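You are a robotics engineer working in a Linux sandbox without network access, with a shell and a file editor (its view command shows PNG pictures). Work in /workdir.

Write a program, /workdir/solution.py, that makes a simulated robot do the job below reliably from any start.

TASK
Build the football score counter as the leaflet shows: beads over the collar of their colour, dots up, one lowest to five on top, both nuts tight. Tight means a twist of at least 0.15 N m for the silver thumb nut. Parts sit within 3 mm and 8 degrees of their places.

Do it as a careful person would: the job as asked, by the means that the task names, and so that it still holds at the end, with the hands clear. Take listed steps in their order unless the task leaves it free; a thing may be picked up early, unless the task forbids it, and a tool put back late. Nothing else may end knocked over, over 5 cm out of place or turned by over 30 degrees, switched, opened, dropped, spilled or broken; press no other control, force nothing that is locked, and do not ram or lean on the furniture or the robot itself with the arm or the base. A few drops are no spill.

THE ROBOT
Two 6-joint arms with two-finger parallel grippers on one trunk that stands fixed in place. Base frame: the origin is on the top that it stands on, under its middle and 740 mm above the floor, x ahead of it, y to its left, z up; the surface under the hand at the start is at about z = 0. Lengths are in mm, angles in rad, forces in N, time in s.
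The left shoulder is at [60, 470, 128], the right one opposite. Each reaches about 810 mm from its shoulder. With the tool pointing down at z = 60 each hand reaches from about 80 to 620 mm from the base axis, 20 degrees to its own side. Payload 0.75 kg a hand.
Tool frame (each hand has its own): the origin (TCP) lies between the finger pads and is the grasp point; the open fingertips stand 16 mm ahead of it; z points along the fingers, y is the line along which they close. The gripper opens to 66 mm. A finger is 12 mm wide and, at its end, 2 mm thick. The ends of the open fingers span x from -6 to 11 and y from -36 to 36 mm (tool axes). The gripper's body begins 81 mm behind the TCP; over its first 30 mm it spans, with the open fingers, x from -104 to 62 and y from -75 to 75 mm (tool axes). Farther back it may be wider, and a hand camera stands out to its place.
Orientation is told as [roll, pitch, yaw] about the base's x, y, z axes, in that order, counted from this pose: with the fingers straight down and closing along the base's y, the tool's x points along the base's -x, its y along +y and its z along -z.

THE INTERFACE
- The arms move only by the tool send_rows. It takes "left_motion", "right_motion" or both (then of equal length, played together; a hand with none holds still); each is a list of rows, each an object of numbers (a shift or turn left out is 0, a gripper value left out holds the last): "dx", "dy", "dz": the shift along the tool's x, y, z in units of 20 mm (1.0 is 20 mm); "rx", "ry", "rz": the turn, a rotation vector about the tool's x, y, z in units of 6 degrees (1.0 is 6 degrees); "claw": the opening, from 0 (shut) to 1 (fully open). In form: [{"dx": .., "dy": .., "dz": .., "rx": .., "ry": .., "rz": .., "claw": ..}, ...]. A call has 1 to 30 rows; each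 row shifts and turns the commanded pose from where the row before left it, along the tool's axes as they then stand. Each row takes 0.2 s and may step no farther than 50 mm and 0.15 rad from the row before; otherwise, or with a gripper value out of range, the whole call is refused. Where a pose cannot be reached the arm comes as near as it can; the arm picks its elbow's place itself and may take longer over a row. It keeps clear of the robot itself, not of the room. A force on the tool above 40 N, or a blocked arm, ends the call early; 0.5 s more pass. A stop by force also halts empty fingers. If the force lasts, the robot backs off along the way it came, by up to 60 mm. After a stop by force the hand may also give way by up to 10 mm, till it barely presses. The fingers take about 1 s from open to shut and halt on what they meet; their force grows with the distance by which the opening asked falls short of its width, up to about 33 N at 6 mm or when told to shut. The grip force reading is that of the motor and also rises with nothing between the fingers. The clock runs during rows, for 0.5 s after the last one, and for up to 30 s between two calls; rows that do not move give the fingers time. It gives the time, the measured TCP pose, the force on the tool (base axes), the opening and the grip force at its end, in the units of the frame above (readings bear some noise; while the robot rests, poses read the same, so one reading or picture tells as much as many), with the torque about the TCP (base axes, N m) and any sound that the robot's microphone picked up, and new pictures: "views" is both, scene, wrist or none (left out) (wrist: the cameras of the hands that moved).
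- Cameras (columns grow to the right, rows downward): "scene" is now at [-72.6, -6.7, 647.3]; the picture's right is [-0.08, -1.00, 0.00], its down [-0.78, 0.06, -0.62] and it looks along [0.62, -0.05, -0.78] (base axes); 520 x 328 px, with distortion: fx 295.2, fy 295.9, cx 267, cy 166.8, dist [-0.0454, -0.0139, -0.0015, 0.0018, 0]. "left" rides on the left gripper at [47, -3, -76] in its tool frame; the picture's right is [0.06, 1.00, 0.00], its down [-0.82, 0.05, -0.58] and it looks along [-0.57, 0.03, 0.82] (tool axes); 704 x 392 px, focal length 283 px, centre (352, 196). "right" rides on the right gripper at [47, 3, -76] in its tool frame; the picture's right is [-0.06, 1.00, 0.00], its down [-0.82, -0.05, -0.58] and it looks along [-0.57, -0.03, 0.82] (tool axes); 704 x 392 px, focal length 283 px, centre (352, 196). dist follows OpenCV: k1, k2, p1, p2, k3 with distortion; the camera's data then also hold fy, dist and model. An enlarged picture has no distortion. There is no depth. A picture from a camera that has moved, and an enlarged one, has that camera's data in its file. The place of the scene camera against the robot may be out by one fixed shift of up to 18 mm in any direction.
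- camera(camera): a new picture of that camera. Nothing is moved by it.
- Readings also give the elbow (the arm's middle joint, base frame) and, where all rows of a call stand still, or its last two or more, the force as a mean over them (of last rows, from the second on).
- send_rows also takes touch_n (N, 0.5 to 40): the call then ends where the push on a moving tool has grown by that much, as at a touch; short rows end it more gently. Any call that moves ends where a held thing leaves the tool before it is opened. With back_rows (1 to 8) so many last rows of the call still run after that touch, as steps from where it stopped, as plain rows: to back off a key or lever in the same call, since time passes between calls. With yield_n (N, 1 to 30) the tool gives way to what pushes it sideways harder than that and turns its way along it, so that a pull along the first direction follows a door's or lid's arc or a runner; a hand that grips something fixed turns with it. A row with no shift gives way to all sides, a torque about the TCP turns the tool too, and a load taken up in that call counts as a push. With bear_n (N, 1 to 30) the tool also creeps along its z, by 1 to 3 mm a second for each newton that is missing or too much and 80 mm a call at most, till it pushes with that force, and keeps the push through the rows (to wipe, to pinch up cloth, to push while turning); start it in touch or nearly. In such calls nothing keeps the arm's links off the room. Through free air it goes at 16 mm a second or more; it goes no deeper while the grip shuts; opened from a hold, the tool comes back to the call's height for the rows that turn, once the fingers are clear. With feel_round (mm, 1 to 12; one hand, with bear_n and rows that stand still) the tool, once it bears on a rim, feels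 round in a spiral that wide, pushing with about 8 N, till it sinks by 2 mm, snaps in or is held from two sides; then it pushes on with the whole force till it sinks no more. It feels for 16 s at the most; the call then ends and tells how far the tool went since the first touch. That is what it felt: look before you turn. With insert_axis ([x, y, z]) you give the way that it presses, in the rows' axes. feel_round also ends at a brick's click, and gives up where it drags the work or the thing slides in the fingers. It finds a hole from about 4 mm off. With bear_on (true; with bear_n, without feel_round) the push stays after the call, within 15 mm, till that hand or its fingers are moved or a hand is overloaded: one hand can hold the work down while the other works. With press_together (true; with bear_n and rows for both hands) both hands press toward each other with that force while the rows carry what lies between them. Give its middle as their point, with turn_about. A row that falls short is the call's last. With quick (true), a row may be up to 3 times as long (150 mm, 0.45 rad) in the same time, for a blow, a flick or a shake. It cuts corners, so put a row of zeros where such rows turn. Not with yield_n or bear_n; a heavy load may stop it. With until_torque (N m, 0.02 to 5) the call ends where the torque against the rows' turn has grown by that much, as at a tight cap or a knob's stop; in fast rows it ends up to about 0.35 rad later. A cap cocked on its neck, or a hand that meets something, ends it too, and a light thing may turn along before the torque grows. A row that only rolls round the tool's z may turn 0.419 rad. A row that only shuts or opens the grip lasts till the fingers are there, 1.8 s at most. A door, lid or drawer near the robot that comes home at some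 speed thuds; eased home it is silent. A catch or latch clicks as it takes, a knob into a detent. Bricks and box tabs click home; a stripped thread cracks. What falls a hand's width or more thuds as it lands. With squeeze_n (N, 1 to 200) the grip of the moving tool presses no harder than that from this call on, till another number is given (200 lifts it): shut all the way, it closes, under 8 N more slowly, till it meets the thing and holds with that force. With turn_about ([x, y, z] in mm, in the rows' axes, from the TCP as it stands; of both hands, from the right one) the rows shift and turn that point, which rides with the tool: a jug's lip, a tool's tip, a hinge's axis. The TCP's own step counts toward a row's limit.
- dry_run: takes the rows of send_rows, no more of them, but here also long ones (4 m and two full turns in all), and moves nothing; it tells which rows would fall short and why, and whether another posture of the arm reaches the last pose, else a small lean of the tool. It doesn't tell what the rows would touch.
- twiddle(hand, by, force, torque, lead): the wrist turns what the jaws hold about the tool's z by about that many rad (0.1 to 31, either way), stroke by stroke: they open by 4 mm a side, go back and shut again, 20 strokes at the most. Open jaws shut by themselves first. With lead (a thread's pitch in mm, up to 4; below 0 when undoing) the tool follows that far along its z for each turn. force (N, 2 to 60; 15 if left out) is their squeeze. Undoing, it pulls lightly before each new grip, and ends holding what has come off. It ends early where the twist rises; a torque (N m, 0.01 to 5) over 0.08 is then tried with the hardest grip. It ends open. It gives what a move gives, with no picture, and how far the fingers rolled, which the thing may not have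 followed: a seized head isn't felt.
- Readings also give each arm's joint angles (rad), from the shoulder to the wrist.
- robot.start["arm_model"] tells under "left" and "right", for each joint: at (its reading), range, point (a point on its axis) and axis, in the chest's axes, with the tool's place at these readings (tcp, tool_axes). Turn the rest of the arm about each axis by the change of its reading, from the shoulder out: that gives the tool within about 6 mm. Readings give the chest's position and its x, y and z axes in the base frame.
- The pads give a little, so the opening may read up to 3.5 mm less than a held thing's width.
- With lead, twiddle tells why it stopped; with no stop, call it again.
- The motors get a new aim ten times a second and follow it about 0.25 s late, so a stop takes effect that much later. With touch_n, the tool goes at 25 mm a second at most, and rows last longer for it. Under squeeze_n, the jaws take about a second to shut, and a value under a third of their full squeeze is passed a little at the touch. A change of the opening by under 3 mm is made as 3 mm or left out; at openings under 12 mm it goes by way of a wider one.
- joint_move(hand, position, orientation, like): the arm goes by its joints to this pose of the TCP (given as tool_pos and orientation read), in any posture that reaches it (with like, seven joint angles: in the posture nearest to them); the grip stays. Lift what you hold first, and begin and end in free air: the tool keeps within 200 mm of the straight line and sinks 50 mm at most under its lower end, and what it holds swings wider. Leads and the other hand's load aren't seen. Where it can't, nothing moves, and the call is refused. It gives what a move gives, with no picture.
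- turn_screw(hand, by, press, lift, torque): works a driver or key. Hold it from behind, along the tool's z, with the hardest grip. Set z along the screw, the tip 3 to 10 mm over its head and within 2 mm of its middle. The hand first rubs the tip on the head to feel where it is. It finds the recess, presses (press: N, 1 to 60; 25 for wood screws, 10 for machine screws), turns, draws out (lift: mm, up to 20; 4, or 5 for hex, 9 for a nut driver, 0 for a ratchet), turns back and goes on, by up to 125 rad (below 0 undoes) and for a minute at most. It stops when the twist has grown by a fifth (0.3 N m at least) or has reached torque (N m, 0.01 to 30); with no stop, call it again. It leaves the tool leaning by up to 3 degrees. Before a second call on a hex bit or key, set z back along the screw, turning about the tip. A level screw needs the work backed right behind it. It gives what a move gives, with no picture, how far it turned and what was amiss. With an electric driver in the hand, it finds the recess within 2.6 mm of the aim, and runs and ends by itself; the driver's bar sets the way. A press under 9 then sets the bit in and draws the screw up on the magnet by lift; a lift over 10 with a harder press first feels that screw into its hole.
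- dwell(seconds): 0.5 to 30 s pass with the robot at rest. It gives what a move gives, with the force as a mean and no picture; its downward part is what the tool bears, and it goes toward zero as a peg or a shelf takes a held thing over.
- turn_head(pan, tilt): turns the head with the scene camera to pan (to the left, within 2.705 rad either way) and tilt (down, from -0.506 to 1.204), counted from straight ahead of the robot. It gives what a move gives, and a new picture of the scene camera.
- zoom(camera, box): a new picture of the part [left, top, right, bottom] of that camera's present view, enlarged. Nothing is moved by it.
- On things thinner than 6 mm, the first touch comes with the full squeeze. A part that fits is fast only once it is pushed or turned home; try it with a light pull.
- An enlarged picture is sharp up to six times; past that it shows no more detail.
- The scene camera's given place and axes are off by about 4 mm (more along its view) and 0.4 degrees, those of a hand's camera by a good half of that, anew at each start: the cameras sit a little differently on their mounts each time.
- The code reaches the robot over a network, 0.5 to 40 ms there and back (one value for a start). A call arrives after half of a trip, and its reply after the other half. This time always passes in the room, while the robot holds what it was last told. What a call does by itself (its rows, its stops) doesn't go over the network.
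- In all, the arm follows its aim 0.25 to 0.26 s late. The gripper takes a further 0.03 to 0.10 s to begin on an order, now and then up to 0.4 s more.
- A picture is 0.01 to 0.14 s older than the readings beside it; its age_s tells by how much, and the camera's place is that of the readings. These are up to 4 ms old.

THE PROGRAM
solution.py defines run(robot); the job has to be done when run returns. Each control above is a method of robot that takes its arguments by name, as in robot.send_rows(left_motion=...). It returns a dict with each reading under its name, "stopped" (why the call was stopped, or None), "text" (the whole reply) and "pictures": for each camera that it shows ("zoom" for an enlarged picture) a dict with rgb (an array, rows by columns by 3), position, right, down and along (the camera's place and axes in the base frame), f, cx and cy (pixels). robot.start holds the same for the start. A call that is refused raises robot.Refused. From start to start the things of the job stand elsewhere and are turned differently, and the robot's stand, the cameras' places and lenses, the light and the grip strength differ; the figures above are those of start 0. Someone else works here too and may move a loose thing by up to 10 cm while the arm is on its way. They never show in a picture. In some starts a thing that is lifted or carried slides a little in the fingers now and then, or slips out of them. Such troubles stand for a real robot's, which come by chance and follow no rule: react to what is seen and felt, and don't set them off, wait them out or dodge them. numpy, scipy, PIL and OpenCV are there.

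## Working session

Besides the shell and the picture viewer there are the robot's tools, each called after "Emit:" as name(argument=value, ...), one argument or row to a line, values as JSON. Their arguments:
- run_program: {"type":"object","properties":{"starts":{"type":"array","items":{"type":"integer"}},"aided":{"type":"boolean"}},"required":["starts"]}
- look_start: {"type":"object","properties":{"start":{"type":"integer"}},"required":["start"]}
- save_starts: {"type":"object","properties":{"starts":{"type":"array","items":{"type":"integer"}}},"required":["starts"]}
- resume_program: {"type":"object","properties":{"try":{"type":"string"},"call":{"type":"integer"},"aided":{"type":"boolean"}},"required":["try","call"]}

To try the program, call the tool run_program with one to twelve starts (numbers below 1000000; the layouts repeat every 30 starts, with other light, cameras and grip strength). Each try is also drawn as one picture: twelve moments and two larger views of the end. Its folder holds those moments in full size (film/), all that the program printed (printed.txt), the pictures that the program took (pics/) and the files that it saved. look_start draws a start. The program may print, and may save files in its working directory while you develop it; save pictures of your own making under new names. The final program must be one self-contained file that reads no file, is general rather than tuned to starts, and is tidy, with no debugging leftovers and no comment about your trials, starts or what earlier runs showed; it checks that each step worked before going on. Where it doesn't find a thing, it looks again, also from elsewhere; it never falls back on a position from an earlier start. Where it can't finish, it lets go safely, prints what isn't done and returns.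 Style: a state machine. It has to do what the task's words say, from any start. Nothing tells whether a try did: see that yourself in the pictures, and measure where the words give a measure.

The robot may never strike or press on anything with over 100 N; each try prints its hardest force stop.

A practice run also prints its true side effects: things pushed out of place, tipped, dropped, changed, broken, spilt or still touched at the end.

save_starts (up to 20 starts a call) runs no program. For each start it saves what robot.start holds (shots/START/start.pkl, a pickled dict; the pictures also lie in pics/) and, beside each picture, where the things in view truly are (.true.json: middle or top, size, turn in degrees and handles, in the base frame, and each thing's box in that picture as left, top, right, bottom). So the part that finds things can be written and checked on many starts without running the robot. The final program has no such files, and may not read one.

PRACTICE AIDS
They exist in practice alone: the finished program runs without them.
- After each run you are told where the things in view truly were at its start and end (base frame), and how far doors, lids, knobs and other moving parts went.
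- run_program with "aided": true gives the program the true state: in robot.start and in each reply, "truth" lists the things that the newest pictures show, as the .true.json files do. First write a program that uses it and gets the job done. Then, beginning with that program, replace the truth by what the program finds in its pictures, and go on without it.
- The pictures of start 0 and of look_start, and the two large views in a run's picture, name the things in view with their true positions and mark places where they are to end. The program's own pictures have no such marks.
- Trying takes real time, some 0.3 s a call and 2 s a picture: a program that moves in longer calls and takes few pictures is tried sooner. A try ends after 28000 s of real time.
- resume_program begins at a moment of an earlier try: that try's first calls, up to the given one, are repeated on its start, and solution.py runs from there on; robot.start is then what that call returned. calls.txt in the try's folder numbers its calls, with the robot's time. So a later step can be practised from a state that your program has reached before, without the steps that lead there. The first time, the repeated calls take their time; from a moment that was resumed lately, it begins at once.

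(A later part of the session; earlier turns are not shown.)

```bash
cd /workdir/runs/004_start0; ls . pics; cat calls.txt; cut -c1-400 printed.txt
```

```text
.:
calls.txt
film
film.png
pics
printed.txt
solution.py

pics:
000_left.json
000_left.png
000_right.json
000_right.png
000_scene.json
000_scene.png
001_left.json
001_left.png
001_right.json
001_right.png
001_scene.json
001_scene.png
002_zoom.json
002_zoom.png
003_zoom.json
003_zoom.png
004_zoom.json
004_zoom.png
005_zoom.json
005_zoom.png
006_zoom.json
006_zoom.png
007_zoom.json
007_zoom.png
008_zoom.json
008_zoom.png
009_zoom.json
009_zoom.png
010_zoom.json
010_zoom.png
1 1.4 s send_rows
2 1.4 s zoom
3 1.4 s zoom
4 1.5 s zoom
5 1.5 s zoom
6 1.5 s zoom
7 1.5 s zoom
8 1.6 s zoom
9 1.6 s zoom
10 1.6 s zoom
/workdir/runs/004_start0 3.13.15 (main, Aug  5 2026, 12:25:43) [GCC 15.3.0] 2 ['Refused', 'start']
[{'name': 'score counter foot', 'centre': [305.0, 29.0, 94.0], 'size': [120.0, 82.0, 187.0], 'yaw': -93.0, 'tilt': 0, 'foot_top_z': [0.0, 187.0]}, {'name': 'red number one bead', 'centre': [259.0, 191.0, 17.0], 'size': [32.0, 32.0, 18.0], 'yaw': -169.0, 'tilt': 0, 'foot_top_z': [8.0, 26.0]}, {'name': 'red number two bead', 'centre': [236.0, 254.0, 17.0], 'size': [32.0, 32.0, 18.0], 'yaw': -174.0, 
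time_s: 1.4
left_tool_pos: [286.7, 297.8, 227.1]
left_orientation: [0.009, 0.007, -0.002]
left_wrist_force: [7.2, -5.7, 4.5]
left_torque: [0.02, -0.03, 0.06]
left_opening: 66.1
left_grasp_force: 0.1
left_joint angles: [0.651, -0.239, 0.0, 1.831, -0.002, 1.56, 0.649]
left_elbow: [50.0, 478.2, 434.1]
right_tool_pos: [306.1, -240.1, 225.2]
right_orientation: [-0.019, 0.018, 0.002]
right_wrist_force: [8.0, 6.7, 5.0]
right_torque: [-0.29, 0.16, -0.01]
right_opening: 66.1
right_grasp_force: 0.1
right_joint angles: [0.752, -0.058, 0.0, 1.648, 0.0, 1.578, 0.75]
right_elbow: [91.0, -441.1, 431.0]
left joints allow a turn about the tool's z of: [3.665, -2.269]
right joints allow a turn about the tool's z of: [2.269, -3.665]
chest position: [-0.3, -0.1, 127.9]
chest axes: [[1.0, 0.0, 0.0], [0.0, 1.0, 0.0], [0.0, 0.0, 1.0]]
head pan, tilt: [-0.077, 0.897]
dict_keys(['stopped', 'text', 'time_s', 'left_tool_pos', 'left_orientation', 'left_wrist_force', 'left_torque', 'left_opening', 'left_grasp_force', 'left_joint angles', 'left_elbow', 'right_tool_pos', 'right_orientation', 'right_wrist_force', 'right_torque', 'right_opening', 'right_grasp_force', 'right_joint angles', 'right_elbow', "left joints allow a turn about the tool's z of", "right joints al
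2.29 times; it has an f, cx and cy of its own
{'position': array([-72.6,  -6.7, 647.3]), 'right': array([-0.0774, -0.997 ,  0.    ]), 'down': array([-0.7789,  0.0604, -0.6242]), 'along': array([ 0.6223, -0.0483, -0.7813]), 'f': 677.2, 'cx': 324.3, 'cy': 342.9, 'age_s': 0.021} (327, 520, 3)
{'position': array([-72.6,  -6.7, 647.3]), 'right': array([-0.0774, -0.997 ,  0.    ]), 'down': array([-0.7789,  0.0604, -0.6242]), 'along': array([ 0.6223, -0.0483, -0.7813]), 'f': 1567.4, 'cx': 607.7, 'cy': 681.9, 'age_s': 0.041} (327, 520, 3) None
{'position': array([-72.6,  -6.7, 647.3]), 'right': array([-0.0774, -0.997 ,  0.    ]), 'down': array([-0.7789,  0.0604, -0.6242]), 'along': array([ 0.6223, -0.0483, -0.7813]), 'f': 1588.6, 'cx': 176.4, 'cy': 686.3, 'age_s': 0.038} (327, 520, 3) None
{'position': array([-72.6,  -6.7, 647.3]), 'right': array([-0.0774, -0.997 ,  0.    ]), 'down': array([-0.7789,  0.0604, -0.6242]), 'along': array([ 0.6223, -0.0483, -0.7813]), 'f': 1595.9, 'cx': 612.0, 'cy': 417.8, 'age_s': 0.034} (327, 520, 3) None
{'position': array([-72.6,  -6.7, 647.3]), 'right': array([-0.0774, -0.997 ,  0.    ]), 'down': array([-0.7789,  0.0604, -0.6242]), 'along': array([ 0.6223, -0.0483, -0.7813]), 'f': 1608.0, 'cx': 175.4, 'cy': 418.5, 'age_s': 0.031} (327, 520, 3) None
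{'position': array([-72.6,  -6.7, 647.3]), 'right': array([-0.0774, -0.997 ,  0.    ]), 'down': array([-0.7789,  0.0604, -0.6242]), 'along': array([ 0.6223, -0.0483, -0.7813]), 'f': 1203.2, 'cx': 350.3, 'cy': 68.5, 'age_s': 0.018} (327, 520, 3) None
{'position': array([-72.6,  -6.7, 647.3]), 'right': array([-0.0774, -0.997 ,  0.    ]), 'down': array([-0.7789,  0.0604, -0.6242]), 'along': array([ 0.6223, -0.0483, -0.7813]), 'f': 998.5, 'cx': 611.3, 'cy': 57.1, 'age_s': 0.038} (327, 520, 3) None
{'position': array([-72.6,  -6.7, 647.3]), 'right': array([-0.0773, -0.997 ,  0.    ]), 'down': array([-0.7789,  0.0604, -0.6242]), 'along': array([ 0.6223, -0.0483, -0.7813]), 'f': 1008.1, 'cx': 25.4, 'cy': 57.4, 'age_s': 0.034} (327, 520, 3) None
{'position': array([239.9, 295.4, 302.8]), 'right': array([-0.0589,  0.9982,  0.0101]), 'down': array([0.8219, 0.0428, 0.5681]), 'along': array([ 0.5667,  0.0418, -0.8229]), 'f': 1110.1, 'cx': 359.8, 'cy': 376.3, 'age_s': 0.039} (392, 704, 3) None
[{'name': 'score counter foot', 'centre': [305.0, 29.0, 94.0], 'size': [120.0, 82.0, 187.0], 'yaw': -93.0, 'tilt': 0, 'foot_top_z': [0.0, 187.0]}, {'name': 'red number one bead', 'centre': [259.0, 191.0, 17.0], 'size': [32.0, 32.0, 18.0], 'yaw': -169.0, 'tilt': 0, 'foot_top_z': [8.0, 26.0]}, {'name': 'red number two bead', 'centre': [236.0, 254.0, 17.0], 'size': [32.0, 32.0, 18.0], 'yaw': -174.0, 
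```

```bash
cd /workdir; cat > tmp/mont.py <<'E'
import sys, cv2, numpy as np
# usage: mont.py out cols scale files...
out,cols,sc=sys.argv[1],int(sys.argv[2]),float(sys.argv[3])
ims=[cv2.imread(f) for f in sys.argv[4:]]
h=max(i.shape[0] for i in ims); w=max(i.shape[1] for i in ims)
T=[]
for f,i in zip(sys.argv[4:],ims):
    t=np.zeros((h,w,3),np.uint8); t[:i.shape[0],:i.shape[1]]=i
    t=cv2.resize(t,None,fx=sc,fy=sc,interpolation=cv2.INTER_AREA if sc<1 else cv2.INTER_CUBIC)
    cv2.putText(t,f.split('/')[-1][:-4],(3,12),0,0.4,(0,255,255),1); T.append(t)
while len(T)%cols: T.append(T[0]*0)
cv2.imwrite(out,np.vstack([np.hstack(T[i:i+cols]) for i in range(0,len(T),cols)]))
E
python3 tmp/mont.py tmp/m.png 3 1 runs/004_start0/pics/00[2-9]_zoom.png
```

```text
(no output)
```

View /workdir/tmp/m.png

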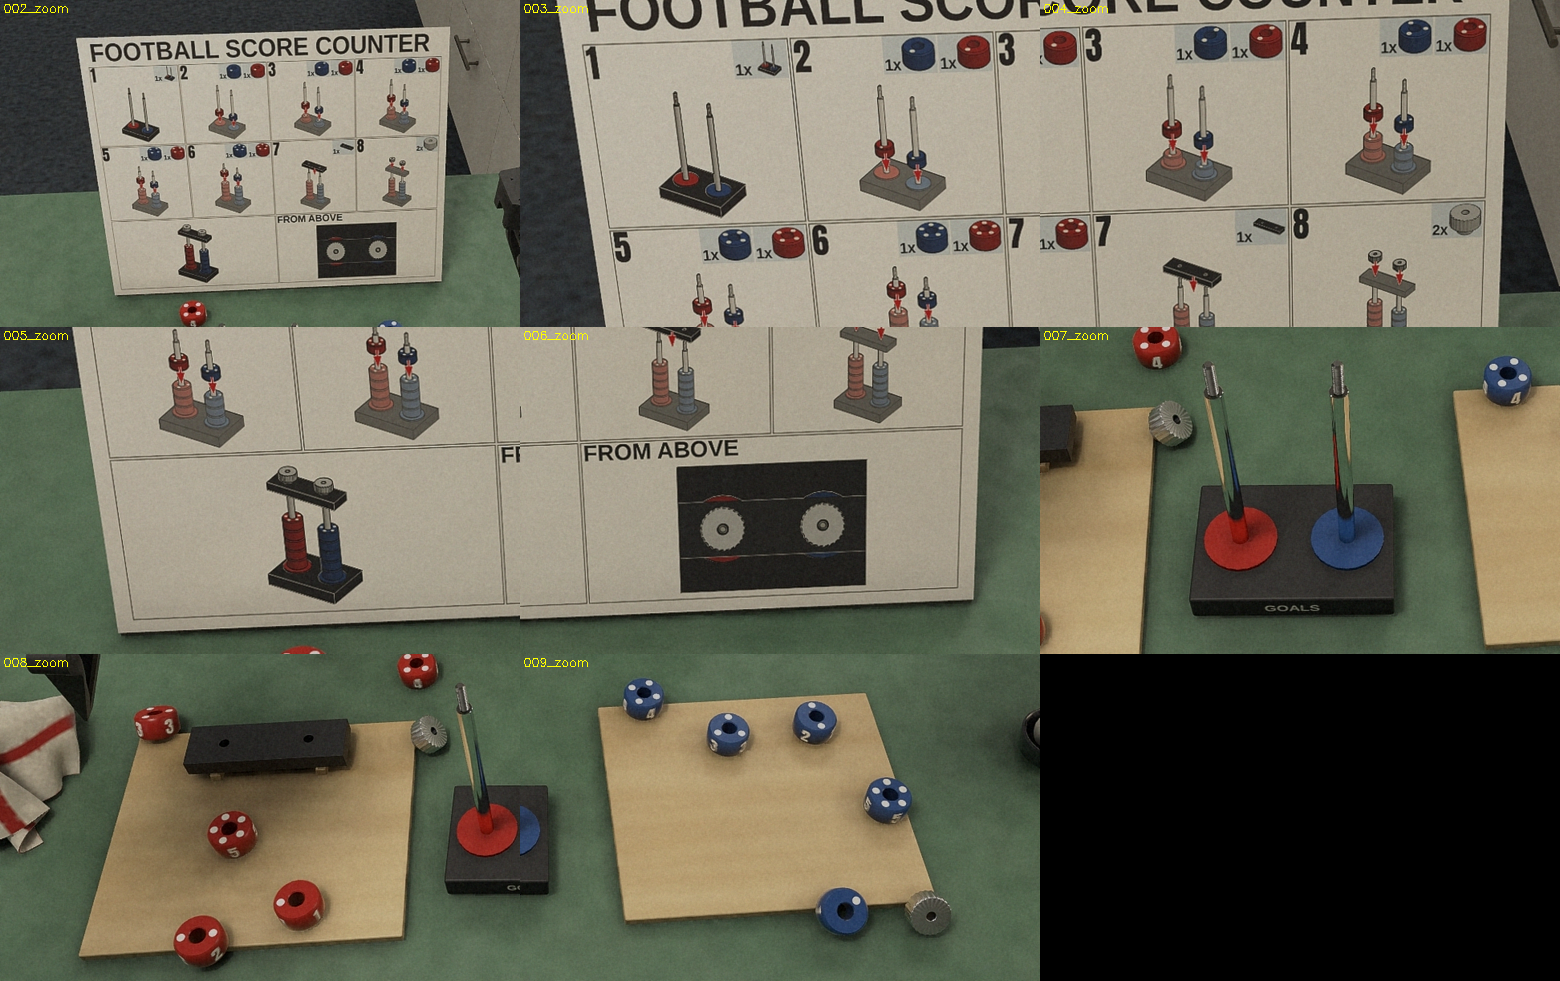

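```bash
cd /workdir; cat > solution.py <<'E'
import numpy as np, os, sys, time
from scipy.spatial.transform import Rotation as Rot
R0=np.diag([-1.,1,-1])
def RR(o): return Rot.from_euler('xyz',o).as_matrix()@R0
def run(robot):
    st={'r':robot.start}
    def pose(h): return np.array(st['r'][h+'_tool_pos']),RR(st['r'][h+'_orientation'])
    def show(h,tag=''):
        r=st['r']; print(tag,r['time_s'],r[h+'_tool_pos'],r[h+'_orientation'],r[h+'_wrist_force'],r[h+'_joint angles'],r['stopped'],round(time.time()-t0,1))
    def rows(h,rs,tag=''):
        st['r']=robot.send_rows(**{h+'_motion':rs}); show(h,tag)
    t0=time.time()
    h='left'
    rows(h,[dict(dy=2.0,dx=.5)]*3,'move')
    rows(h,[{}]*3,'zero')
    rows(h,[{}]*3,'zero')
    for i in range(6): rows(h,[dict(dy=.05)],'+1y')
    for i in range(14): rows(h,[dict(dy=-.05)],'-1y')
    for i in range(12): rows(h,[dict(dx=-.05)],'+1x')
    for i in range(12): rows(h,[dict(dx=.05)],'-1x')
    for i in range(12): rows(h,[dict(dz=.05)],'-1z')
    for i in range(12): rows(h,[dict(dz=-.05)],'+1z')
    st['r']=robot.dwell(seconds=3); show(h,'dwell')
    for i in range(6): rows(h,[dict(ry=1/6)],'ry1')
    for i in range(6): rows(h,[dict(ry=-1/6)],'ry-1')
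    for i in range(4): rows(h,[dict(rz=1/6)],'rz1')
    for i in range(4): rows(h,[dict(rz=-1/6)],'rz-1')
    print(robot.dry_run(left_motion=[dict(dz=5),dict(rz=15),dict(rz=15),dict(rz=15)])['text'])
    t=time.time(); robot.camera(camera='left'); print(time.time()-t)
    t=time.time(); robot.zoom(camera='left',box=[200,50,500,250]); print(time.time()-t)
    t=time.time(); robot.zoom(camera='left',box=[300,100,400,150]); print(time.time()-t)
    t=time.time(); robot.zoom(camera='scene',box=[200,150,286,204]); print(time.time()-t)
E
```

```text
(no output)
```

Emit:
run_program(
  starts=[0],
)

```text
start 0: the program ran to its end; ended at 71 s after 97 calls; force stops 0; side effects: none; picture: runs/005_start0/film.png
truly, at the start (base frame, mm): score counter foot middle [305.0, 29.0, 94.0], turned -93.0 degrees; red number one bead middle [259.0, 191.0, 17.0], turned -169.0 degrees; red number two bead middle [236.0, 254.0, 17.0], turned -174.0 degrees; red number three bead middle [431.0, 325.0, 15.0], turned 11.0 degrees; red number four bead middle [478.0, 122.0, 9.0], turned -42.0 degrees; red number five bead middle [320.0, 247.0, 17.0], turned -31.0 degrees; blue number one bead middle [228.0, -228.0, 15.0], turned 44.0 degrees; blue number two bead middle [390.0, -247.0, 17.0], turned 97.0 degrees; blue number three bead middle [383.0, -177.0, 17.0], turned 83.0 degrees; blue number four bead middle [423.0, -116.0, 17.0], turned 60.0 degrees; blue number five bead middle [314.0, -284.0, 17.0], turned -127.0 degrees; counter end bar middle [395.0, 230.0, 23.0], turned -90.0 degrees; silver thumb nut middle [405.0, 111.0, 12.0], turned 44.0 degrees; silver thumb nut middle [226.0, -287.0, 12.0], turned -26.0 degrees; red bead board middle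 [330.0, 230.0, 8.0], turned -90.0 degrees; blue bead board middle [330.0, -190.0, 4.0], turned -90.0 degrees
truly, at the end (base frame, mm): score counter foot middle [305.0, 29.0, 94.0], turned -93.0 degrees; red number one bead middle [259.0, 191.0, 17.0], turned -169.0 degrees; red number two bead middle [236.0, 254.0, 17.0], turned -174.0 degrees; red number three bead middle [431.0, 325.0, 15.0], turned 11.0 degrees; red number four bead middle [478.0, 122.0, 9.0], turned -42.0 degrees; red number five bead middle [320.0, 247.0, 17.0], turned -31.0 degrees; blue number one bead middle [228.0, -228.0, 15.0], turned 44.0 degrees; blue number two bead middle [390.0, -247.0, 17.0], turned 97.0 degrees; blue number three bead middle [383.0, -177.0, 17.0], turned 83.0 degrees; blue number four bead middle [423.0, -116.0, 17.0], turned 60.0 degrees; blue number five bead middle [314.0, -284.0, 17.0], turned -127.0 degrees; counter end bar middle [395.0, 230.0, 23.0], turned -90.0 degrees; silver thumb nut middle [405.0, 111.0, 12.0], turned 44.0 degrees; silver thumb nut middle [226.0, -287.0, 12.0], turned -26.0 degrees; red bead board middle [330.0, 230.0, 8.0], turned -90.0 degrees; blue bead board middle [330.0, -190.0, 4.0], turned -90.0 degrees
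 -5.3] [0.723, -0.115, 0.0, 1.698, 0.033, 1.597, 0.723] None 79.4
ry1 59.6 [292.7, 254.8, 229.8] [0.003, 0.068, 0.0] [-7.8, 6.7, -6.1] [0.721, -0.105, 0.0, 1.688, 0.042, 1.613, 0.721] None 80.4
ry1 60.3 [292.7, 254.9, 229.6] [0.005, 0.086, 0.002] [-7.3, 5.6, -6.1] [0.714, -0.096, 0.0, 1.681, 0.052, 1.627, 0.716] None 81.5
ry1 61.0 [293.0, 255.1, 229.8] [0.007, 0.1, 0.003] [-6.8, 5.6, -5.7] [0.707, -0.089, 0.0, 1.672, 0.061, 1.641, 0.71] None 82.6
ry-1 61.8 [293.6, 255.0, 229.6] [0.007, 0.098, 0.004] [-3.4, 4.0, -1.3] [0.707, -0.089, 0.0, 1.67, 0.059, 1.637, 0.71] None 83.7
ry-1 62.5 [296.2, 253.6, 229.1] [0.005, 0.079, 0.003] [6.0, -4.4, 4.8] [0.712, -0.089, 0.0, 1.672, 0.049, 1.621, 0.716] None 84.8
ry-1 63.2 [296.7, 252.5, 226.6] [0.011, 0.066, 0.002] [7.8, -6.2, 4.7] [0.721, -0.089, 0.0, 1.681, 0.037, 1.607, 0.721] None 86.2
ry-1 64.0 [297.7, 252.6, 224.6] [0.01, 0.056, 0.0] [8.4, -7.2, 3.7] [0.723, -0.091, 0.0, 1.689, 0.031, 1.593, 0.723] None 87.2
ry-1 64.7 [297.3, 252.5, 224.5] [0.016, 0.039, 0.0] [8.8, -7.3, 4.9] [0.733, -0.098, 0.0, 1.696, 0.014, 1.583, 0.733] None 88.3
ry-1 65.4 [297.1, 252.4, 225.2] [0.014, 0.018, 0.0] [8.1, -6.9, 4.7] [0.742, -0.11, 0.0, 1.707, 0.002, 1.567, 0.74] None 89.3
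rz1 66.1 [296.9, 252.3, 225.1] [0.014, 0.016, -0.012] [7.6, -7.1, 4.3] [0.744, -0.11, 0.0, 1.707, 0.0, 1.567, 0.73] None 90.1
rz1 66.9 [296.7, 252.3, 225.1] [0.016, 0.016, -0.028] [7.7, -6.7, 3.8] [0.744, -0.11, 0.0, 1.709, 0.0, 1.567, 0.716] None 91.0
rz1 67.6 [296.7, 252.5, 225.0] [0.016, 0.016, -0.052] [5.9, -5.4, 2.0] [0.744, -0.11, 0.0, 1.709, -0.002, 1.567, 0.691] None 92.0
rz1 68.3 [296.4, 252.2, 224.9] [0.016, 0.016, -0.064] [8.8, -6.4, 3.9] [0.745, -0.112, 0.0, 1.709, -0.002, 1.566, 0.681] None 93.9
rz-1 69.1 [296.4, 252.3, 224.9] [0.015, 0.016, -0.058] [6.5, -4.9, 2.5] [0.745, -0.112, 0.0, 1.709, -0.002, 1.566, 0.688] None 95.0
rz-1 69.8 [296.4, 252.4, 224.8] [0.016, 0.014, -0.042] [7.3, -6.1, 3.3] [0.745, -0.112, 0.0, 1.71, -0.002, 1.566, 0.702] None 96.2
rz-1 70.5 [296.7, 251.9, 224.7] [0.014, 0.012, -0.025] [8.3, -7.9, 5.2] [0.745, -0.112, 0.0, 1.71, -0.002, 1.562, 0.721] None 96.9
rz-1 71.3 [296.3, 252.0, 224.8] [0.012, 0.014, -0.007] [2.4, -2.4, -0.9] [0.745, -0.113, 0.0, 1.71, 0.0, 1.562, 0.737] None 97.7
left hand would fall short: row 4 (row 4: joint 6 at its end (1 is at the shoulder); short by 2.0 mm and 0.908 rad; another posture of the arm reaches the last pose)
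1.1771361827850342
1.0328378677368164
0.9193935394287109
0.8953759670257568
```

```bash
cd /workdir; cat $(ls -d runs/* | tail -1)/printed.txt
```

```text
move 1.1 [296.4, 257.5, 225.2] [0.012, 0.01, 0.0] [7.0, -6.2, 5.6] [0.733, -0.126, 0.0, 1.723, -0.002, 1.56, 0.731] None 1.8
zero 2.3 [295.9, 258.6, 224.6] [0.014, 0.012, 0.0] [7.8, -7.5, 5.3] [0.731, -0.129, 0.0, 1.73, -0.002, 1.56, 0.731] None 3.3
zero 3.4 [295.8, 258.8, 224.5] [0.014, 0.012, 0.0] [7.4, -7.3, 2.8] [0.731, -0.129, 0.0, 1.73, -0.002, 1.56, 0.731] None 4.8
+1y 4.1 [296.1, 260.3, 224.7] [0.014, 0.012, 0.0] [8.8, -7.6, 6.0] [0.726, -0.131, 0.0, 1.731, -0.002, 1.56, 0.726] None 5.8
+1y 4.9 [295.7, 260.8, 224.8] [0.012, 0.012, 0.0] [8.8, -7.7, 4.7] [0.726, -0.134, 0.0, 1.733, -0.002, 1.56, 0.724] None 6.8
+1y 5.6 [295.8, 262.5, 224.9] [0.012, 0.012, 0.0] [7.6, -8.2, 4.0] [0.723, -0.138, 0.0, 1.737, -0.002, 1.56, 0.721] None 7.8
+1y 6.3 [296.5, 263.4, 225.3] [0.012, 0.012, 0.0] [8.3, -8.0, 3.5] [0.719, -0.138, 0.0, 1.738, -0.002, 1.56, 0.717] None 9.6
+1y 7.1 [296.3, 264.5, 225.3] [0.012, 0.01, 0.0] [8.1, -6.8, 3.9] [0.716, -0.141, 0.0, 1.74, -0.002, 1.56, 0.716] None 10.7
+1y 7.8 [296.2, 264.8, 225.3] [0.012, 0.01, 0.0] [7.1, -7.2, 3.8] [0.716, -0.143, 0.0, 1.74, -0.002, 1.56, 0.716] None 11.5
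-1y 8.5 [296.1, 264.9, 225.3] [0.012, 0.01, 0.0] [7.7, -7.4, 3.8] [0.716, -0.143, 0.0, 1.742, 0.0, 1.56, 0.716] None 12.2
-1y 9.3 [296.0, 264.9, 225.3] [0.012, 0.01, 0.0] [4.0, -2.2, 0.0] [0.716, -0.143, 0.0, 1.742, 0.0, 1.56, 0.716] None 13.2
-1y 10.0 [296.0, 264.9, 225.4] [0.011, 0.01, 0.0] [2.6, -3.2, -1.3] [0.716, -0.143, 0.0, 1.742, 0.0, 1.56, 0.716] None 14.1
-1y 10.7 [295.4, 264.1, 225.6] [0.011, 0.01, -0.002] [0.6, 0.4, -3.3] [0.719, -0.143, 0.0, 1.742, 0.0, 1.56, 0.717] None 15.1
-1y 11.4 [295.1, 263.6, 225.8] [0.011, 0.01, -0.002] [0.3, 0.3, -1.4] [0.721, -0.143, 0.0, 1.742, 0.0, 1.56, 0.719] None 16.6
-1y 12.2 [294.7, 263.2, 226.0] [0.011, 0.01, -0.002] [-1.5, 0.3, -3.6] [0.723, -0.143, 0.0, 1.74, 0.0, 1.56, 0.721] None 17.4
-1y 12.9 [294.4, 262.7, 226.2] [0.01, 0.009, -0.002] [-3.7, 4.0, -5.3] [0.724, -0.145, 0.0, 1.74, 0.0, 1.56, 0.723] None 18.3
-1y 13.6 [294.0, 261.7, 226.6] [0.009, 0.009, -0.002] [-4.2, 4.5, -5.4] [0.728, -0.145, 0.0, 1.738, 0.0, 1.56, 0.724] None 19.2
-1y 14.4 [294.1, 261.5, 226.9] [0.009, 0.009, -0.002] [-4.2, 4.4, -5.9] [0.728, -0.145, 0.0, 1.738, 0.0, 1.56, 0.724] None 20.1
-1y 15.1 [293.8, 260.9, 227.1] [0.007, 0.007, -0.002] [-5.1, 5.2, -4.6] [0.73, -0.145, 0.0, 1.737, 0.0, 1.56, 0.728] None 21.1
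-1y 15.8 [294.2, 259.6, 228.8] [0.003, 0.002, -0.002] [-5.5, 5.7, -5.9] [0.733, -0.145, 0.0, 1.731, 0.0, 1.56, 0.731] None 22.1
-1y 16.6 [293.8, 258.7, 229.2] [0.003, 0.002, -0.002] [-4.6, 6.6, -6.5] [0.737, -0.143, 0.0, 1.73, 0.0, 1.56, 0.733] None 23.7
-1y 17.3 [294.1, 258.0, 230.1] [0.003, 0.002, -0.002] [-6.8, 7.1, -5.6] [0.737, -0.141, 0.0, 1.724, 0.0, 1.564, 0.735] None 24.4
-1y 18.0 [294.1, 257.2, 229.7] [0.003, 0.003, -0.002] [-6.1, 5.9, -4.6] [0.738, -0.138, 0.0, 1.723, 0.0, 1.564, 0.737] None 25.2
+1x 18.8 [294.0, 256.5, 229.5] [0.005, 0.003, -0.002] [-6.8, 6.4, -5.3] [0.74, -0.136, 0.0, 1.721, 0.0, 1.564, 0.738] None 25.9
+1x 19.5 [294.9, 255.6, 229.9] [0.003, 0.003, -0.002] [-7.9, 6.2, -6.1] [0.74, -0.134, 0.0, 1.716, 0.0, 1.564, 0.738] None 26.6
+1x 20.2 [295.4, 255.2, 229.6] [0.005, 0.003, -0.002] [-7.3, 5.5, -7.4] [0.74, -0.131, 0.0, 1.714, 0.0, 1.564, 0.738] None 27.3
+1x 20.9 [296.4, 255.4, 230.1] [0.003, 0.002, 0.0] [-6.2, 6.1, -6.4] [0.738, -0.129, 0.0, 1.712, 0.0, 1.564, 0.737] None 28.2
+1x 21.7 [296.9, 255.1, 229.8] [0.003, 0.003, 0.0] [-7.8, 6.5, -5.3] [0.737, -0.127, 0.0, 1.71, 0.0, 1.564, 0.737] None 29.8
+1x 22.4 [298.5, 255.4, 229.4] [0.005, 0.003, 0.0] [-7.7, 6.1, -5.9] [0.733, -0.124, 0.0, 1.709, 0.0, 1.564, 0.731] None 30.5
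+1x 23.1 [299.9, 255.8, 229.9] [0.003, 0.002, 0.0] [-6.6, 4.7, -6.8] [0.73, -0.122, 0.0, 1.703, 0.0, 1.564, 0.728] None 31.6
+1x 23.9 [300.1, 255.7, 230.1] [0.003, 0.002, 0.0] [-7.6, 6.0, -6.2] [0.73, -0.122, 0.0, 1.703, 0.0, 1.564, 0.728] None 32.7
+1x 24.6 [301.8, 255.3, 229.5] [0.005, 0.003, -0.002] [-8.5, 5.3, -5.7] [0.726, -0.115, 0.0, 1.698, 0.0, 1.566, 0.724] None 33.8
+1x 25.3 [302.6, 255.4, 229.8] [0.003, 0.003, -0.002] [-7.5, 5.9, -6.0] [0.724, -0.115, 0.0, 1.696, 0.0, 1.566, 0.723] None 34.8
+1x 26.1 [303.1, 255.5, 229.7] [0.003, 0.003, -0.002] [-7.5, 5.2, -5.1] [0.723, -0.113, 0.0, 1.696, 0.0, 1.566, 0.721] None 35.5
+1x 26.8 [304.9, 255.4, 229.7] [0.003, 0.003, 0.0] [-7.9, 6.3, -6.2] [0.721, -0.108, 0.0, 1.691, 0.0, 1.566, 0.719] None 37.1
-1x 27.5 [305.2, 255.2, 230.0] [0.003, 0.002, 0.0] [-4.2, 2.6, -2.1] [0.719, -0.108, 0.0, 1.689, 0.0, 1.566, 0.719] None 37.8
-1x 28.3 [304.9, 254.8, 229.9] [0.003, 0.002, -0.002] [-2.0, 2.6, -2.6] [0.721, -0.108, 0.0, 1.689, 0.0, 1.566, 0.719] None 38.4
-1x 29.0 [304.7, 254.5, 229.9] [0.003, 0.002, -0.002] [0.7, 1.1, 1.3] [0.723, -0.108, 0.0, 1.689, 0.0, 1.566, 0.719] None 39.5
-1x 29.7 [304.3, 254.2, 230.2] [0.003, 0.002, -0.002] [0.4, 0.7, 0.6] [0.724, -0.108, 0.0, 1.689, 0.0, 1.566, 0.721] None 40.2
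-1x 30.4 [303.5, 253.6, 229.8] [0.003, 0.003, -0.002] [3.0, -1.5, 2.2] [0.726, -0.108, 0.0, 1.689, 0.0, 1.566, 0.723] None 40.8
-1x 31.2 [302.8, 253.4, 229.1] [0.005, 0.005, -0.002] [5.5, -3.8, 4.9] [0.728, -0.108, 0.0, 1.693, 0.0, 1.566, 0.726] None 41.5
-1x 31.9 [301.7, 253.3, 228.4] [0.007, 0.007, -0.001] [5.2, -3.8, 4.0] [0.731, -0.108, 0.0, 1.695, 0.0, 1.566, 0.728] None 43.0
-1x 32.6 [301.4, 252.9, 228.1] [0.007, 0.007, -0.001] [6.6, -4.8, 3.2] [0.733, -0.108, 0.0, 1.695, 0.0, 1.566, 0.73] None 43.7
-1x 33.4 [301.0, 253.0, 227.2] [0.009, 0.009, -0.001] [7.0, -4.9, 4.1] [0.733, -0.108, 0.0, 1.698, 0.0, 1.566, 0.73] None 44.7
-1x 34.1 [299.5, 252.5, 226.5] [0.01, 0.011, -0.002] [7.6, -6.3, 3.4] [0.738, -0.11, 0.0, 1.702, 0.0, 1.566, 0.735] None 45.8
-1x 34.8 [299.3, 252.5, 226.4] [0.01, 0.011, -0.002] [7.0, -5.8, 3.1] [0.738, -0.11, 0.0, 1.702, 0.0, 1.566, 0.735] None 46.4
-1x 35.6 [297.9, 252.9, 224.7] [0.014, 0.016, -0.002] [7.9, -6.3, 4.3] [0.74, -0.11, 0.0, 1.709, 0.0, 1.566, 0.738] None 47.1
-1z 36.3 [297.7, 253.0, 224.6] [0.014, 0.016, -0.002] [7.3, -6.1, 4.4] [0.74, -0.11, 0.0, 1.709, 0.0, 1.566, 0.738] None 48.0
-1z 37.0 [297.6, 252.7, 224.5] [0.014, 0.016, -0.002] [8.1, -6.1, 3.9] [0.74, -0.11, 0.0, 1.709, 0.0, 1.564, 0.738] None 49.5
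-1z 37.8 [297.2, 252.8, 223.4] [0.014, 0.016, -0.002] [8.3, -6.2, 4.5] [0.742, -0.11, 0.0, 1.714, 0.0, 1.559, 0.74] None 50.2
-1z 38.5 [297.0, 252.8, 221.6] [0.016, 0.016, -0.002] [8.0, -6.6, 3.5] [0.742, -0.112, 0.0, 1.719, 0.0, 1.555, 0.74] None 50.9
-1z 39.2 [296.9, 252.5, 221.5] [0.014, 0.016, -0.002] [7.5, -6.4, 3.8] [0.742, -0.112, 0.0, 1.721, 0.0, 1.553, 0.74] None 51.5
-1z 40.0 [296.7, 252.9, 220.1] [0.014, 0.016, -0.002] [8.9, -7.5, 5.1] [0.744, -0.112, 0.0, 1.726, 0.0, 1.55, 0.74] None 52.2
-1z 40.7 [296.5, 252.8, 218.4] [0.016, 0.016, -0.002] [8.7, -7.4, 4.8] [0.744, -0.112, 0.0, 1.731, 0.0, 1.545, 0.74] None 52.8
-1z 41.4 [296.7, 252.6, 218.3] [0.014, 0.014, -0.002] [6.7, -5.8, 3.8] [0.744, -0.112, 0.0, 1.733, 0.0, 1.541, 0.74] None 53.5
-1z 42.1 [296.4, 253.2, 216.9] [0.014, 0.016, -0.002] [7.5, -6.2, 4.8] [0.744, -0.112, 0.0, 1.738, 0.0, 1.538, 0.74] None 55.1
-1z 42.9 [296.8, 252.8, 216.8] [0.012, 0.012, -0.002] [6.4, -6.0, 5.7] [0.744, -0.113, 0.0, 1.738, 0.0, 1.534, 0.74] None 56.2
-1z 43.6 [296.4, 252.8, 215.8] [0.014, 0.014, -0.002] [7.1, -6.7, 3.8] [0.744, -0.113, 0.0, 1.742, 0.0, 1.534, 0.74] None 57.3
-1z 44.3 [296.4, 252.8, 214.4] [0.012, 0.014, -0.002] [7.5, -7.1, 4.1] [0.744, -0.113, 0.0, 1.747, 0.0, 1.527, 0.74] None 58.4
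+1z 45.1 [296.3, 252.9, 214.3] [0.012, 0.014, -0.002] [4.8, -4.5, 0.8] [0.744, -0.113, 0.0, 1.747, 0.0, 1.527, 0.74] None 59.5
+1z 45.8 [296.0, 253.2, 214.4] [0.014, 0.016, -0.002] [3.2, -3.0, -2.2] [0.744, -0.113, 0.0, 1.747, 0.0, 1.529, 0.74] None 60.4
+1z 46.5 [295.4, 253.7, 214.5] [0.016, 0.017, -0.002] [1.0, -0.7, -4.5] [0.744, -0.113, 0.0, 1.747, 0.0, 1.532, 0.74] None 61.3
+1z 47.3 [295.4, 253.7, 214.8] [0.016, 0.017, -0.002] [3.1, -0.7, -3.0] [0.744, -0.113, 0.0, 1.747, 0.0, 1.532, 0.74] None 63.1
+1z 48.0 [294.9, 254.1, 215.0] [0.017, 0.019, -0.002] [-2.2, 1.1, -7.0] [0.744, -0.115, 0.0, 1.745, 0.0, 1.538, 0.74] None 63.7
+1z 48.7 [294.9, 254.3, 216.4] [0.017, 0.019, -0.002] [-0.7, 3.1, -5.9] [0.744, -0.115, 0.0, 1.742, 0.0, 1.541, 0.74] None 64.7
+1z 49.5 [294.8, 254.1, 217.3] [0.017, 0.019, -0.002] [-0.6, 1.8, -6.9] [0.744, -0.115, 0.0, 1.738, 0.0, 1.545, 0.74] None 65.6
+1z 50.2 [294.8, 254.1, 217.7] [0.017, 0.019, -0.002] [-0.4, 0.6, -5.8] [0.744, -0.115, 0.0, 1.738, 0.0, 1.546, 0.74] None 66.6
+1z 50.9 [294.7, 254.2, 218.9] [0.017, 0.019, -0.002] [-1.0, 1.7, -7.7] [0.744, -0.115, 0.0, 1.733, 0.0, 1.55, 0.74] None 67.6
+1z 51.6 [294.8, 254.3, 220.4] [0.019, 0.019, -0.002] [-0.7, 1.8, -6.1] [0.744, -0.115, 0.0, 1.73, 0.0, 1.555, 0.74] None 68.3
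+1z 52.4 [295.0, 253.7, 222.4] [0.018, 0.018, -0.002] [-1.9, 0.8, -6.7] [0.744, -0.115, 0.0, 1.723, 0.0, 1.56, 0.74] None 70.2
+1z 53.1 [294.7, 254.1, 222.7] [0.017, 0.019, -0.002] [-1.0, 0.5, -6.6] [0.744, -0.115, 0.0, 1.723, 0.0, 1.564, 0.74] None 71.2
dwell 56.6 [295.3, 253.8, 224.1] [0.016, 0.018, -0.002] [-0.3, -0.2, -4.4] [0.744, -0.117, 0.0, 1.719, 0.0, 1.564, 0.74] None 75.4
ry1 57.4 [294.0, 254.5, 225.5] [0.016, 0.024, 0.0] [-4.3, 3.4, -6.1] [0.74, -0.117, 0.0, 1.714, 0.005, 1.574, 0.738] None 76.5
ry1 58.1 [293.4, 254.7, 228.6] [0.009, 0.037, 0.0] [-6.0, 5.2, -6.4] [0.733, -0.117, 0.0, 1.703, 0.017, 1.588, 0.733] None 78.4
ry1 58.8 [293.5, 255.6, 230.3] [0.0, 0.049, 0.0] [-7.5, 5.7, -5.3] [0.723, -0.115, 0.0, 1.698, 0.033, 1.597, 0.723] None 79.4
ry1 59.6 [292.7, 254.8, 229.8] [0.003, 0.068, 0.0] [-7.8, 6.7, -6.1] [0.721, -0.105, 0.0, 1.688, 0.042, 1.613, 0.721] None 80.4
ry1 60.3 [292.7, 254.9, 229.6] [0.005, 0.086, 0.002] [-7.3, 5.6, -6.1] [0.714, -0.096, 0.0, 1.681, 0.052, 1.627, 0.716] None 81.5
ry1 61.0 [293.0, 255.1, 229.8] [0.007, 0.1, 0.003] [-6.8, 5.6, -5.7] [0.707, -0.089, 0.0, 1.672, 0.061, 1.641, 0.71] None 82.6
ry-1 61.8 [293.6, 255.0, 229.6] [0.007, 0.098, 0.004] [-3.4, 4.0, -1.3] [0.707, -0.089, 0.0, 1.67, 0.059, 1.637, 0.71] None 83.7
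ry-1 62.5 [296.2, 253.6, 229.1] [0.005, 0.079, 0.003] [6.0, -4.4, 4.8] [0.712, -0.089, 0.0, 1.672, 0.049, 1.621, 0.716] None 84.8
ry-1 63.2 [296.7, 252.5, 226.6] [0.011, 0.066, 0.002] [7.8, -6.2, 4.7] [0.721, -0.089, 0.0, 1.681, 0.037, 1.607, 0.721] None 86.2
ry-1 64.0 [297.7, 252.6, 224.6] [0.01, 0.056, 0.0] [8.4, -7.2, 3.7] [0.723, -0.091, 0.0, 1.689, 0.031, 1.593, 0.723] None 87.2
ry-1 64.7 [297.3, 252.5, 224.5] [0.016, 0.039, 0.0] [8.8, -7.3, 4.9] [0.733, -0.098, 0.0, 1.696, 0.014, 1.583, 0.733] None 88.3
ry-1 65.4 [297.1, 252.4, 225.2] [0.014, 0.018, 0.0] [8.1, -6.9, 4.7] [0.742, -0.11, 0.0, 1.707, 0.002, 1.567, 0.74] None 89.3
rz1 66.1 [296.9, 252.3, 225.1] [0.014, 0.016, -0.012] [7.6, -7.1, 4.3] [0.744, -0.11, 0.0, 1.707, 0.0, 1.567, 0.73] None 90.1
rz1 66.9 [296.7, 252.3, 225.1] [0.016, 0.016, -0.028] [7.7, -6.7, 3.8] [0.744, -0.11, 0.0, 1.709, 0.0, 1.567, 0.716] None 91.0
rz1 67.6 [296.7, 252.5, 225.0] [0.016, 0.016, -0.052] [5.9, -5.4, 2.0] [0.744, -0.11, 0.0, 1.709, -0.002, 1.567, 0.691] None 92.0
rz1 68.3 [296.4, 252.2, 224.9] [0.016, 0.016, -0.064] [8.8, -6.4, 3.9] [0.745, -0.112, 0.0, 1.709, -0.002, 1.566, 0.681] None 93.9
rz-1 69.1 [296.4, 252.3, 224.9] [0.015, 0.016, -0.058] [6.5, -4.9, 2.5] [0.745, -0.112, 0.0, 1.709, -0.002, 1.566, 0.688] None 95.0
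rz-1 69.8 [296.4, 252.4, 224.8] [0.016, 0.014, -0.042] [7.3, -6.1, 3.3] [0.745, -0.112, 0.0, 1.71, -0.002, 1.566, 0.702] None 96.2
rz-1 70.5 [296.7, 251.9, 224.7] [0.014, 0.012, -0.025] [8.3, -7.9, 5.2] [0.745, -0.112, 0.0, 1.71, -0.002, 1.562, 0.721] None 96.9
rz-1 71.3 [296.3, 252.0, 224.8] [0.012, 0.014, -0.007] [2.4, -2.4, -0.9] [0.745, -0.113, 0.0, 1.71, 0.0, 1.562, 0.737] None 97.7
left hand would fall short: row 4 (row 4: joint 6 at its end (1 is at the shoulder); short by 2.0 mm and 0.908 rad; another posture of the arm reaches the last pose)
1.1771361827850342
1.0328378677368164
0.9193935394287109
0.8953759670257568
```

```bash
cd /workdir; mkdir -p dev; cat > dev/kin.py <<'E'
import numpy as np, pickle, time
from scipy.spatial.transform import Rotation as Rot
R0=np.diag([-1.,1,-1])
def RR(o): return Rot.from_euler('xyz',o).as_matrix()@R0
def rv(v): return Rot.from_rotvec(v).as_matrix()
def lg(R): return Rot.from_matrix(R).as_rotvec()
def T(R,p):
    M=np.eye(4); M[:3,:3]=R; M[:3,3]=p; return M
J=[0,1,3,4,5,6]
class Model:
    def __init__(s,start,h):
        m=start['arm_model'][h]; c=np.array(start['chest position'])
        s.at=np.array(m['at'])[J]; s.pt=np.array(m['point'])[J]+c; s.ax=np.array(m['axis'])[J]
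        s.ax/=np.linalg.norm(s.ax,axis=1)[:,None]
        s.rng=np.array(m['range'])[J]
        s.T0=T(Rot.from_matrix(np.array(m['tool_axes']).T).as_matrix(),np.array(m['tcp'])+c)
    def fk(s,q,jac=False):
        M=np.eye(4); A=[];P=[]
        for i in range(6):
            A.append(M[:3,:3]@s.ax[i]); P.append(M[:3,:3]@s.pt[i]+M[:3,3])
            R=rv(s.ax[i]*(q[i]-s.at[i])); M=M@T(R,s.pt[i]-R@s.pt[i])
        M=M@s.T0
        if not jac: return M
        A=np.array(A);P=np.array(P)
        return M,np.vstack([np.cross(A,M[:3,3]-P).T,A.T])
    def ik(s,X,q):
        q=np.array(q,float)
        for i in range(50):
            M,Jm=s.fk(q,True)
            e=np.r_[X[:3,3]-M[:3,3],lg(X[:3,:3]@M[:3,:3].T)]
            d=np.linalg.solve(Jm,e); q+=d*min(1,0.3/max(abs(d).max(),1e-9))
            if abs(d).max()<1e-7: break
        return q
def row(A,B):
    d=A[:3,:3].T@(B[:3,3]-A[:3,3])/20; w=np.degrees(lg(A[:3,:3].T@B[:3,:3]))/6
    return dict(zip(['dx','dy','dz','rx','ry','rz'],map(float,np.r_[d,w])))
def interp(A,B,step=45,rstep=0.14,n=None):
    w=lg(A[:3,:3].T@B[:3,:3]); d=B[:3,3]-A[:3,3]
    n=n or max(1,int(np.ceil(max(np.linalg.norm(d)/step,np.linalg.norm(w)/rstep))))
    return [T(A[:3,:3]@rv(w*k/n),A[:3,3]+d*k/n) for k in range(1,n+1)]
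class Dev:
    def __init__(s,robot):
        s.robot=robot; s.r=robot.start; s.log=[]; s.n=0
        s.cmd={h:s.pose(h) for h in('left','right')}
    def pose(s,h): return T(RR(s.r[h+'_orientation']),s.r[h+'_tool_pos'])
    def q(s,h): return np.array(s.r[h+'_joint angles'])[J]
    def rec(s,kind,r,**k):
        s.n+=1
        e={a:b for a,b in r.items() if a!='pictures'}
        e['pictures']={c:{a:b for a,b in p.items() if a!='rgb'} for c,p in r.get('pictures',{}).items()}
        s.log.append(dict(n=s.n,kind=kind,r=e,cmd={h:c.copy() for h,c in s.cmd.items()},**k))
        if 'left_tool_pos' in r: s.r=r
        return r
    def play(s,paths,claw=None,still=0,**k):
        n=max(len(p) for p in paths.values())+still; mo={}
        for h,p in paths.items():
            rows=[]
            for X in p: rows.append(row(s.cmd[h],X)); s.cmd[h]=X
            rows+=[{} for _ in range(n-len(rows))]
            if claw is not None: rows[0]['claw']=claw
            mo[h+'_motion']=rows
        return s.rec('rows',s.robot.send_rows(**mo,**k))
    def go(s,claw=None,still=0,step=45,opt={},**t):
        return s.play({h:interp(s.cmd[h],X,step) for h,X in t.items()},claw,still,**opt)
    def cam(s,c,**k): return s.rec('cam',s.robot.camera(camera=c),**k)
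    def zoom(s,c,box,**k): return s.rec('zoom',s.robot.zoom(camera=c,box=[float(b) for b in box]),cam=c,**k)
    def save(s): pickle.dump((s.robot.start,s.log),open('log.pkl','wb'))
def down(p,yaw=0,pitch=0): return T(rv([0,0,np.radians(yaw)])@rv([0,np.radians(pitch),0])@R0,p)
E
cat > solution.py <<'E'
import sys; sys.path.insert(0,'/workdir/dev')
from kin import *
def run(robot):
    d=Dev(robot)
    def at(c,P,z):
        p=d.cam(c)['pictures'][c]; v=np.array(P)-p['position']
        u=p['cx']+p['f']*(v@p['right'])/(v@p['along']); w=p['cy']+p['f']*(v@p['down'])/(v@p['along'])
        d.zoom(c,[u-352/z,w-196/z,u+352/z,w+196/z])
    d.go(left=down([330,230,230]),right=down([300,-200,230]),still=1)
    d.go(left=down([415,215,90]),right=down([250,-287,90]),still=1)
    at('left',[395,230,30],2.0); at('right',[226,-287,12],3.0)
    d.go(left=down([415,130,90],-60),right=down([330,-284,80]),still=1)
    at('left',[405,111,12],3.0); at('right',[314,-284,26],3.0)
    d.go(left=down([415,130,250],-60),right=down([330,-284,230]),still=1)
    d.go(left=down([306,30,240],-60),still=1)
    at('left',[306,59,180],3.0)
    d.go(left=down([306,100,240],-90),still=1)
    d.go(left=down([306,100,190],-90,-50),still=1)
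    at('left',[306,59,180],3.0)
    d.save()
E
```

```text
(no output)
```

Emit:
run_program(
  starts=[0],
)

```text
start 0: the program crashed; ended at 3 s after 4 calls; force stops 0; side effects: none; picture: runs/006_start0/film.png
truly, at the start (base frame, mm): score counter foot middle [305.0, 29.0, 94.0], turned -93.0 degrees; red number one bead middle [259.0, 191.0, 17.0], turned -169.0 degrees; red number two bead middle [236.0, 254.0, 17.0], turned -174.0 degrees; red number three bead middle [431.0, 325.0, 15.0], turned 11.0 degrees; red number four bead middle [478.0, 122.0, 9.0], turned -42.0 degrees; red number five bead middle [320.0, 247.0, 17.0], turned -31.0 degrees; blue number one bead middle [228.0, -228.0, 15.0], turned 44.0 degrees; blue number two bead middle [390.0, -247.0, 17.0], turned 97.0 degrees; blue number three bead middle [383.0, -177.0, 17.0], turned 83.0 degrees; blue number four bead middle [423.0, -116.0, 17.0], turned 60.0 degrees; blue number five bead middle [314.0, -284.0, 17.0], turned -127.0 degrees; counter end bar middle [395.0, 230.0, 23.0], turned -90.0 degrees; silver thumb nut middle [405.0, 111.0, 12.0], turned 44.0 degrees; silver thumb nut middle [226.0, -287.0, 12.0], turned -26.0 degrees; red bead board middle [330.0, 230.0, 8.0], turned -90.0 degrees; blue bead board middle [330.0, -190.0, 4.0], turned -90.0 degrees
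truly, at the end (base frame, mm): score counter foot middle [305.0, 29.0, 94.0], turned -93.0 degrees; red number one bead middle [259.0, 191.0, 17.0], turned -169.0 degrees; red number two bead middle [236.0, 254.0, 17.0], turned -174.0 degrees; red number three bead middle [431.0, 325.0, 15.0], turned 11.0 degrees; red number four bead middle [478.0, 122.0, 9.0], turned -42.0 degrees; red number five bead middle [320.0, 247.0, 17.0], turned -31.0 degrees; blue number one bead middle [228.0, -228.0, 15.0], turned 44.0 degrees; blue number two bead middle [390.0, -247.0, 17.0], turned 97.0 degrees; blue number three bead middle [383.0, -177.0, 17.0], turned 83.0 degrees; blue number four bead middle [423.0, -116.0, 17.0], turned 60.0 degrees; blue number five bead middle [314.0, -284.0, 17.0], turned -127.0 degrees; counter end bar middle [395.0, 230.0, 23.0], turned -90.0 degrees; silver thumb nut middle [405.0, 111.0, 12.0], turned 44.0 degrees; silver thumb nut middle [226.0, -287.0, 12.0], turned -26.0 degrees; red bead board middle [330.0, 230.0, 8.0], turned -90.0 degrees; blue bead board middle [330.0, -190.0, 4.0], turned -90.0 degrees
Traceback (most recent call last):
  File "solution.py", line 11, in run
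    at('left',[395,230,30],2.0); at('right',[226,-287,12],3.0)
    ~~^^^^^^^^^^^^^^^^^^^^^^^^^
  File "solution.py", line 8, in at
    d.zoom(c,[u-352/z,w-196/z,u+352/z,w+196/z])
    ~~~~~~^^^^^^^^^^^^^^^^^^^^^^^^^^^^^^^^^^^^^
  File "/workdir/dev/kin.py", line 66, in zoom
    def zoom(s,c,box,**k): return s.rec('zoom',s.robot.zoom(camera=c,box=[float(b) for b in box]),cam=c,**k)
                                               ~~~~~~~~~~~~^^^^^^^^^^^^^^^^^^^^^^^^^^^^^^^^^^^^^^
Refused: -21.113118060622867 is not a number from 0 to 392
```

```bash
cd /workdir; R=$(ls -d runs/* | tail -1); cat $R/printed.txt; python3 tmp/mont.py tmp/m.png 2 1 $(ls $R/pics/*.png | grep -v 000_ | head -4); python3 tmp/mont.py tmp/m2.png 2 1 $(ls $R/pics/*.png | grep -v 000_ | tail -n +5)
```

```text
Traceback (most recent call last):
  File "solution.py", line 11, in run
    at('left',[395,230,30],2.0); at('right',[226,-287,12],3.0)
    ~~^^^^^^^^^^^^^^^^^^^^^^^^^
  File "solution.py", line 8, in at
    d.zoom(c,[u-352/z,w-196/z,u+352/z,w+196/z])
    ~~~~~~^^^^^^^^^^^^^^^^^^^^^^^^^^^^^^^^^^^^^
  File "/workdir/dev/kin.py", line 66, in zoom
    def zoom(s,c,box,**k): return s.rec('zoom',s.robot.zoom(camera=c,box=[float(b) for b in box]),cam=c,**k)
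                                               ~~~~~~~~~~~~^^^^^^^^^^^^^^^^^^^^^^^^^^^^^^^^^^^^^^
Refused: -21.113118060622867 is not a number from 0 to 392Traceback (most recent call last):
  File "/workdir/tmp/mont.py", line 5, in <module>
    h=max(i.shape[0] for i in ims); w=max(i.shape[1] for i in ims)
ValueError: max() iterable argument is empty
```

View /workdir/tmp/m.png

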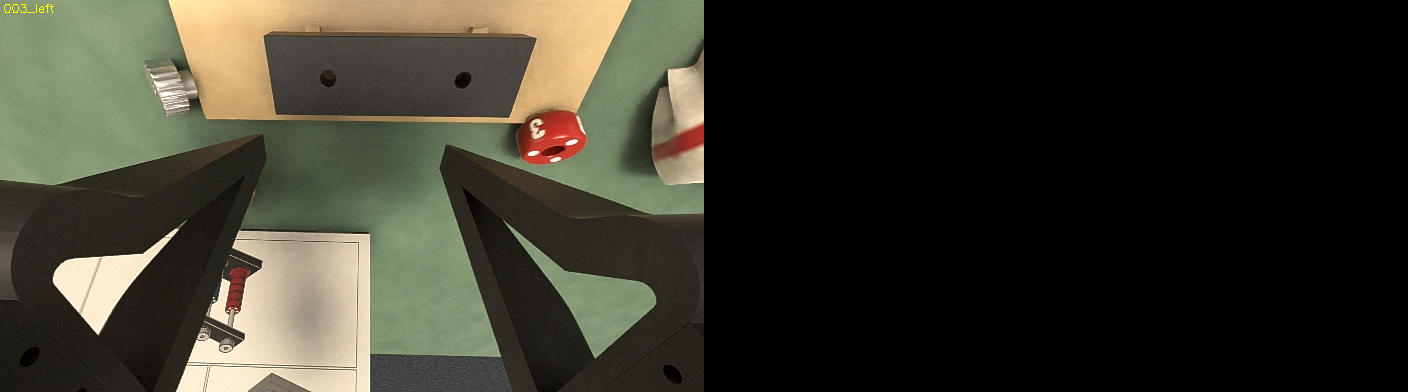

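View /workdir/tmp/m2.png

```text
The path /workdir/tmp/m2.png does not exist. Please provide a valid path.
```

```bash
cd /workdir; cat >> dev/kin.py <<'E'
def boxat(u,v,z,W=704,H=392):
    w,h=W/z,H/z; l=min(max(u-w/2,0),W-w); t=min(max(v-h/2,0),H-h)
    return [l,t,l+w,t+h]
E
sed -i 's|d.zoom(c,\[u-352/z,w-196/z,u+352/z,w+196/z\])|d.zoom(c,boxat(u,w,z))|' solution.py
```

```text
(no output)
```

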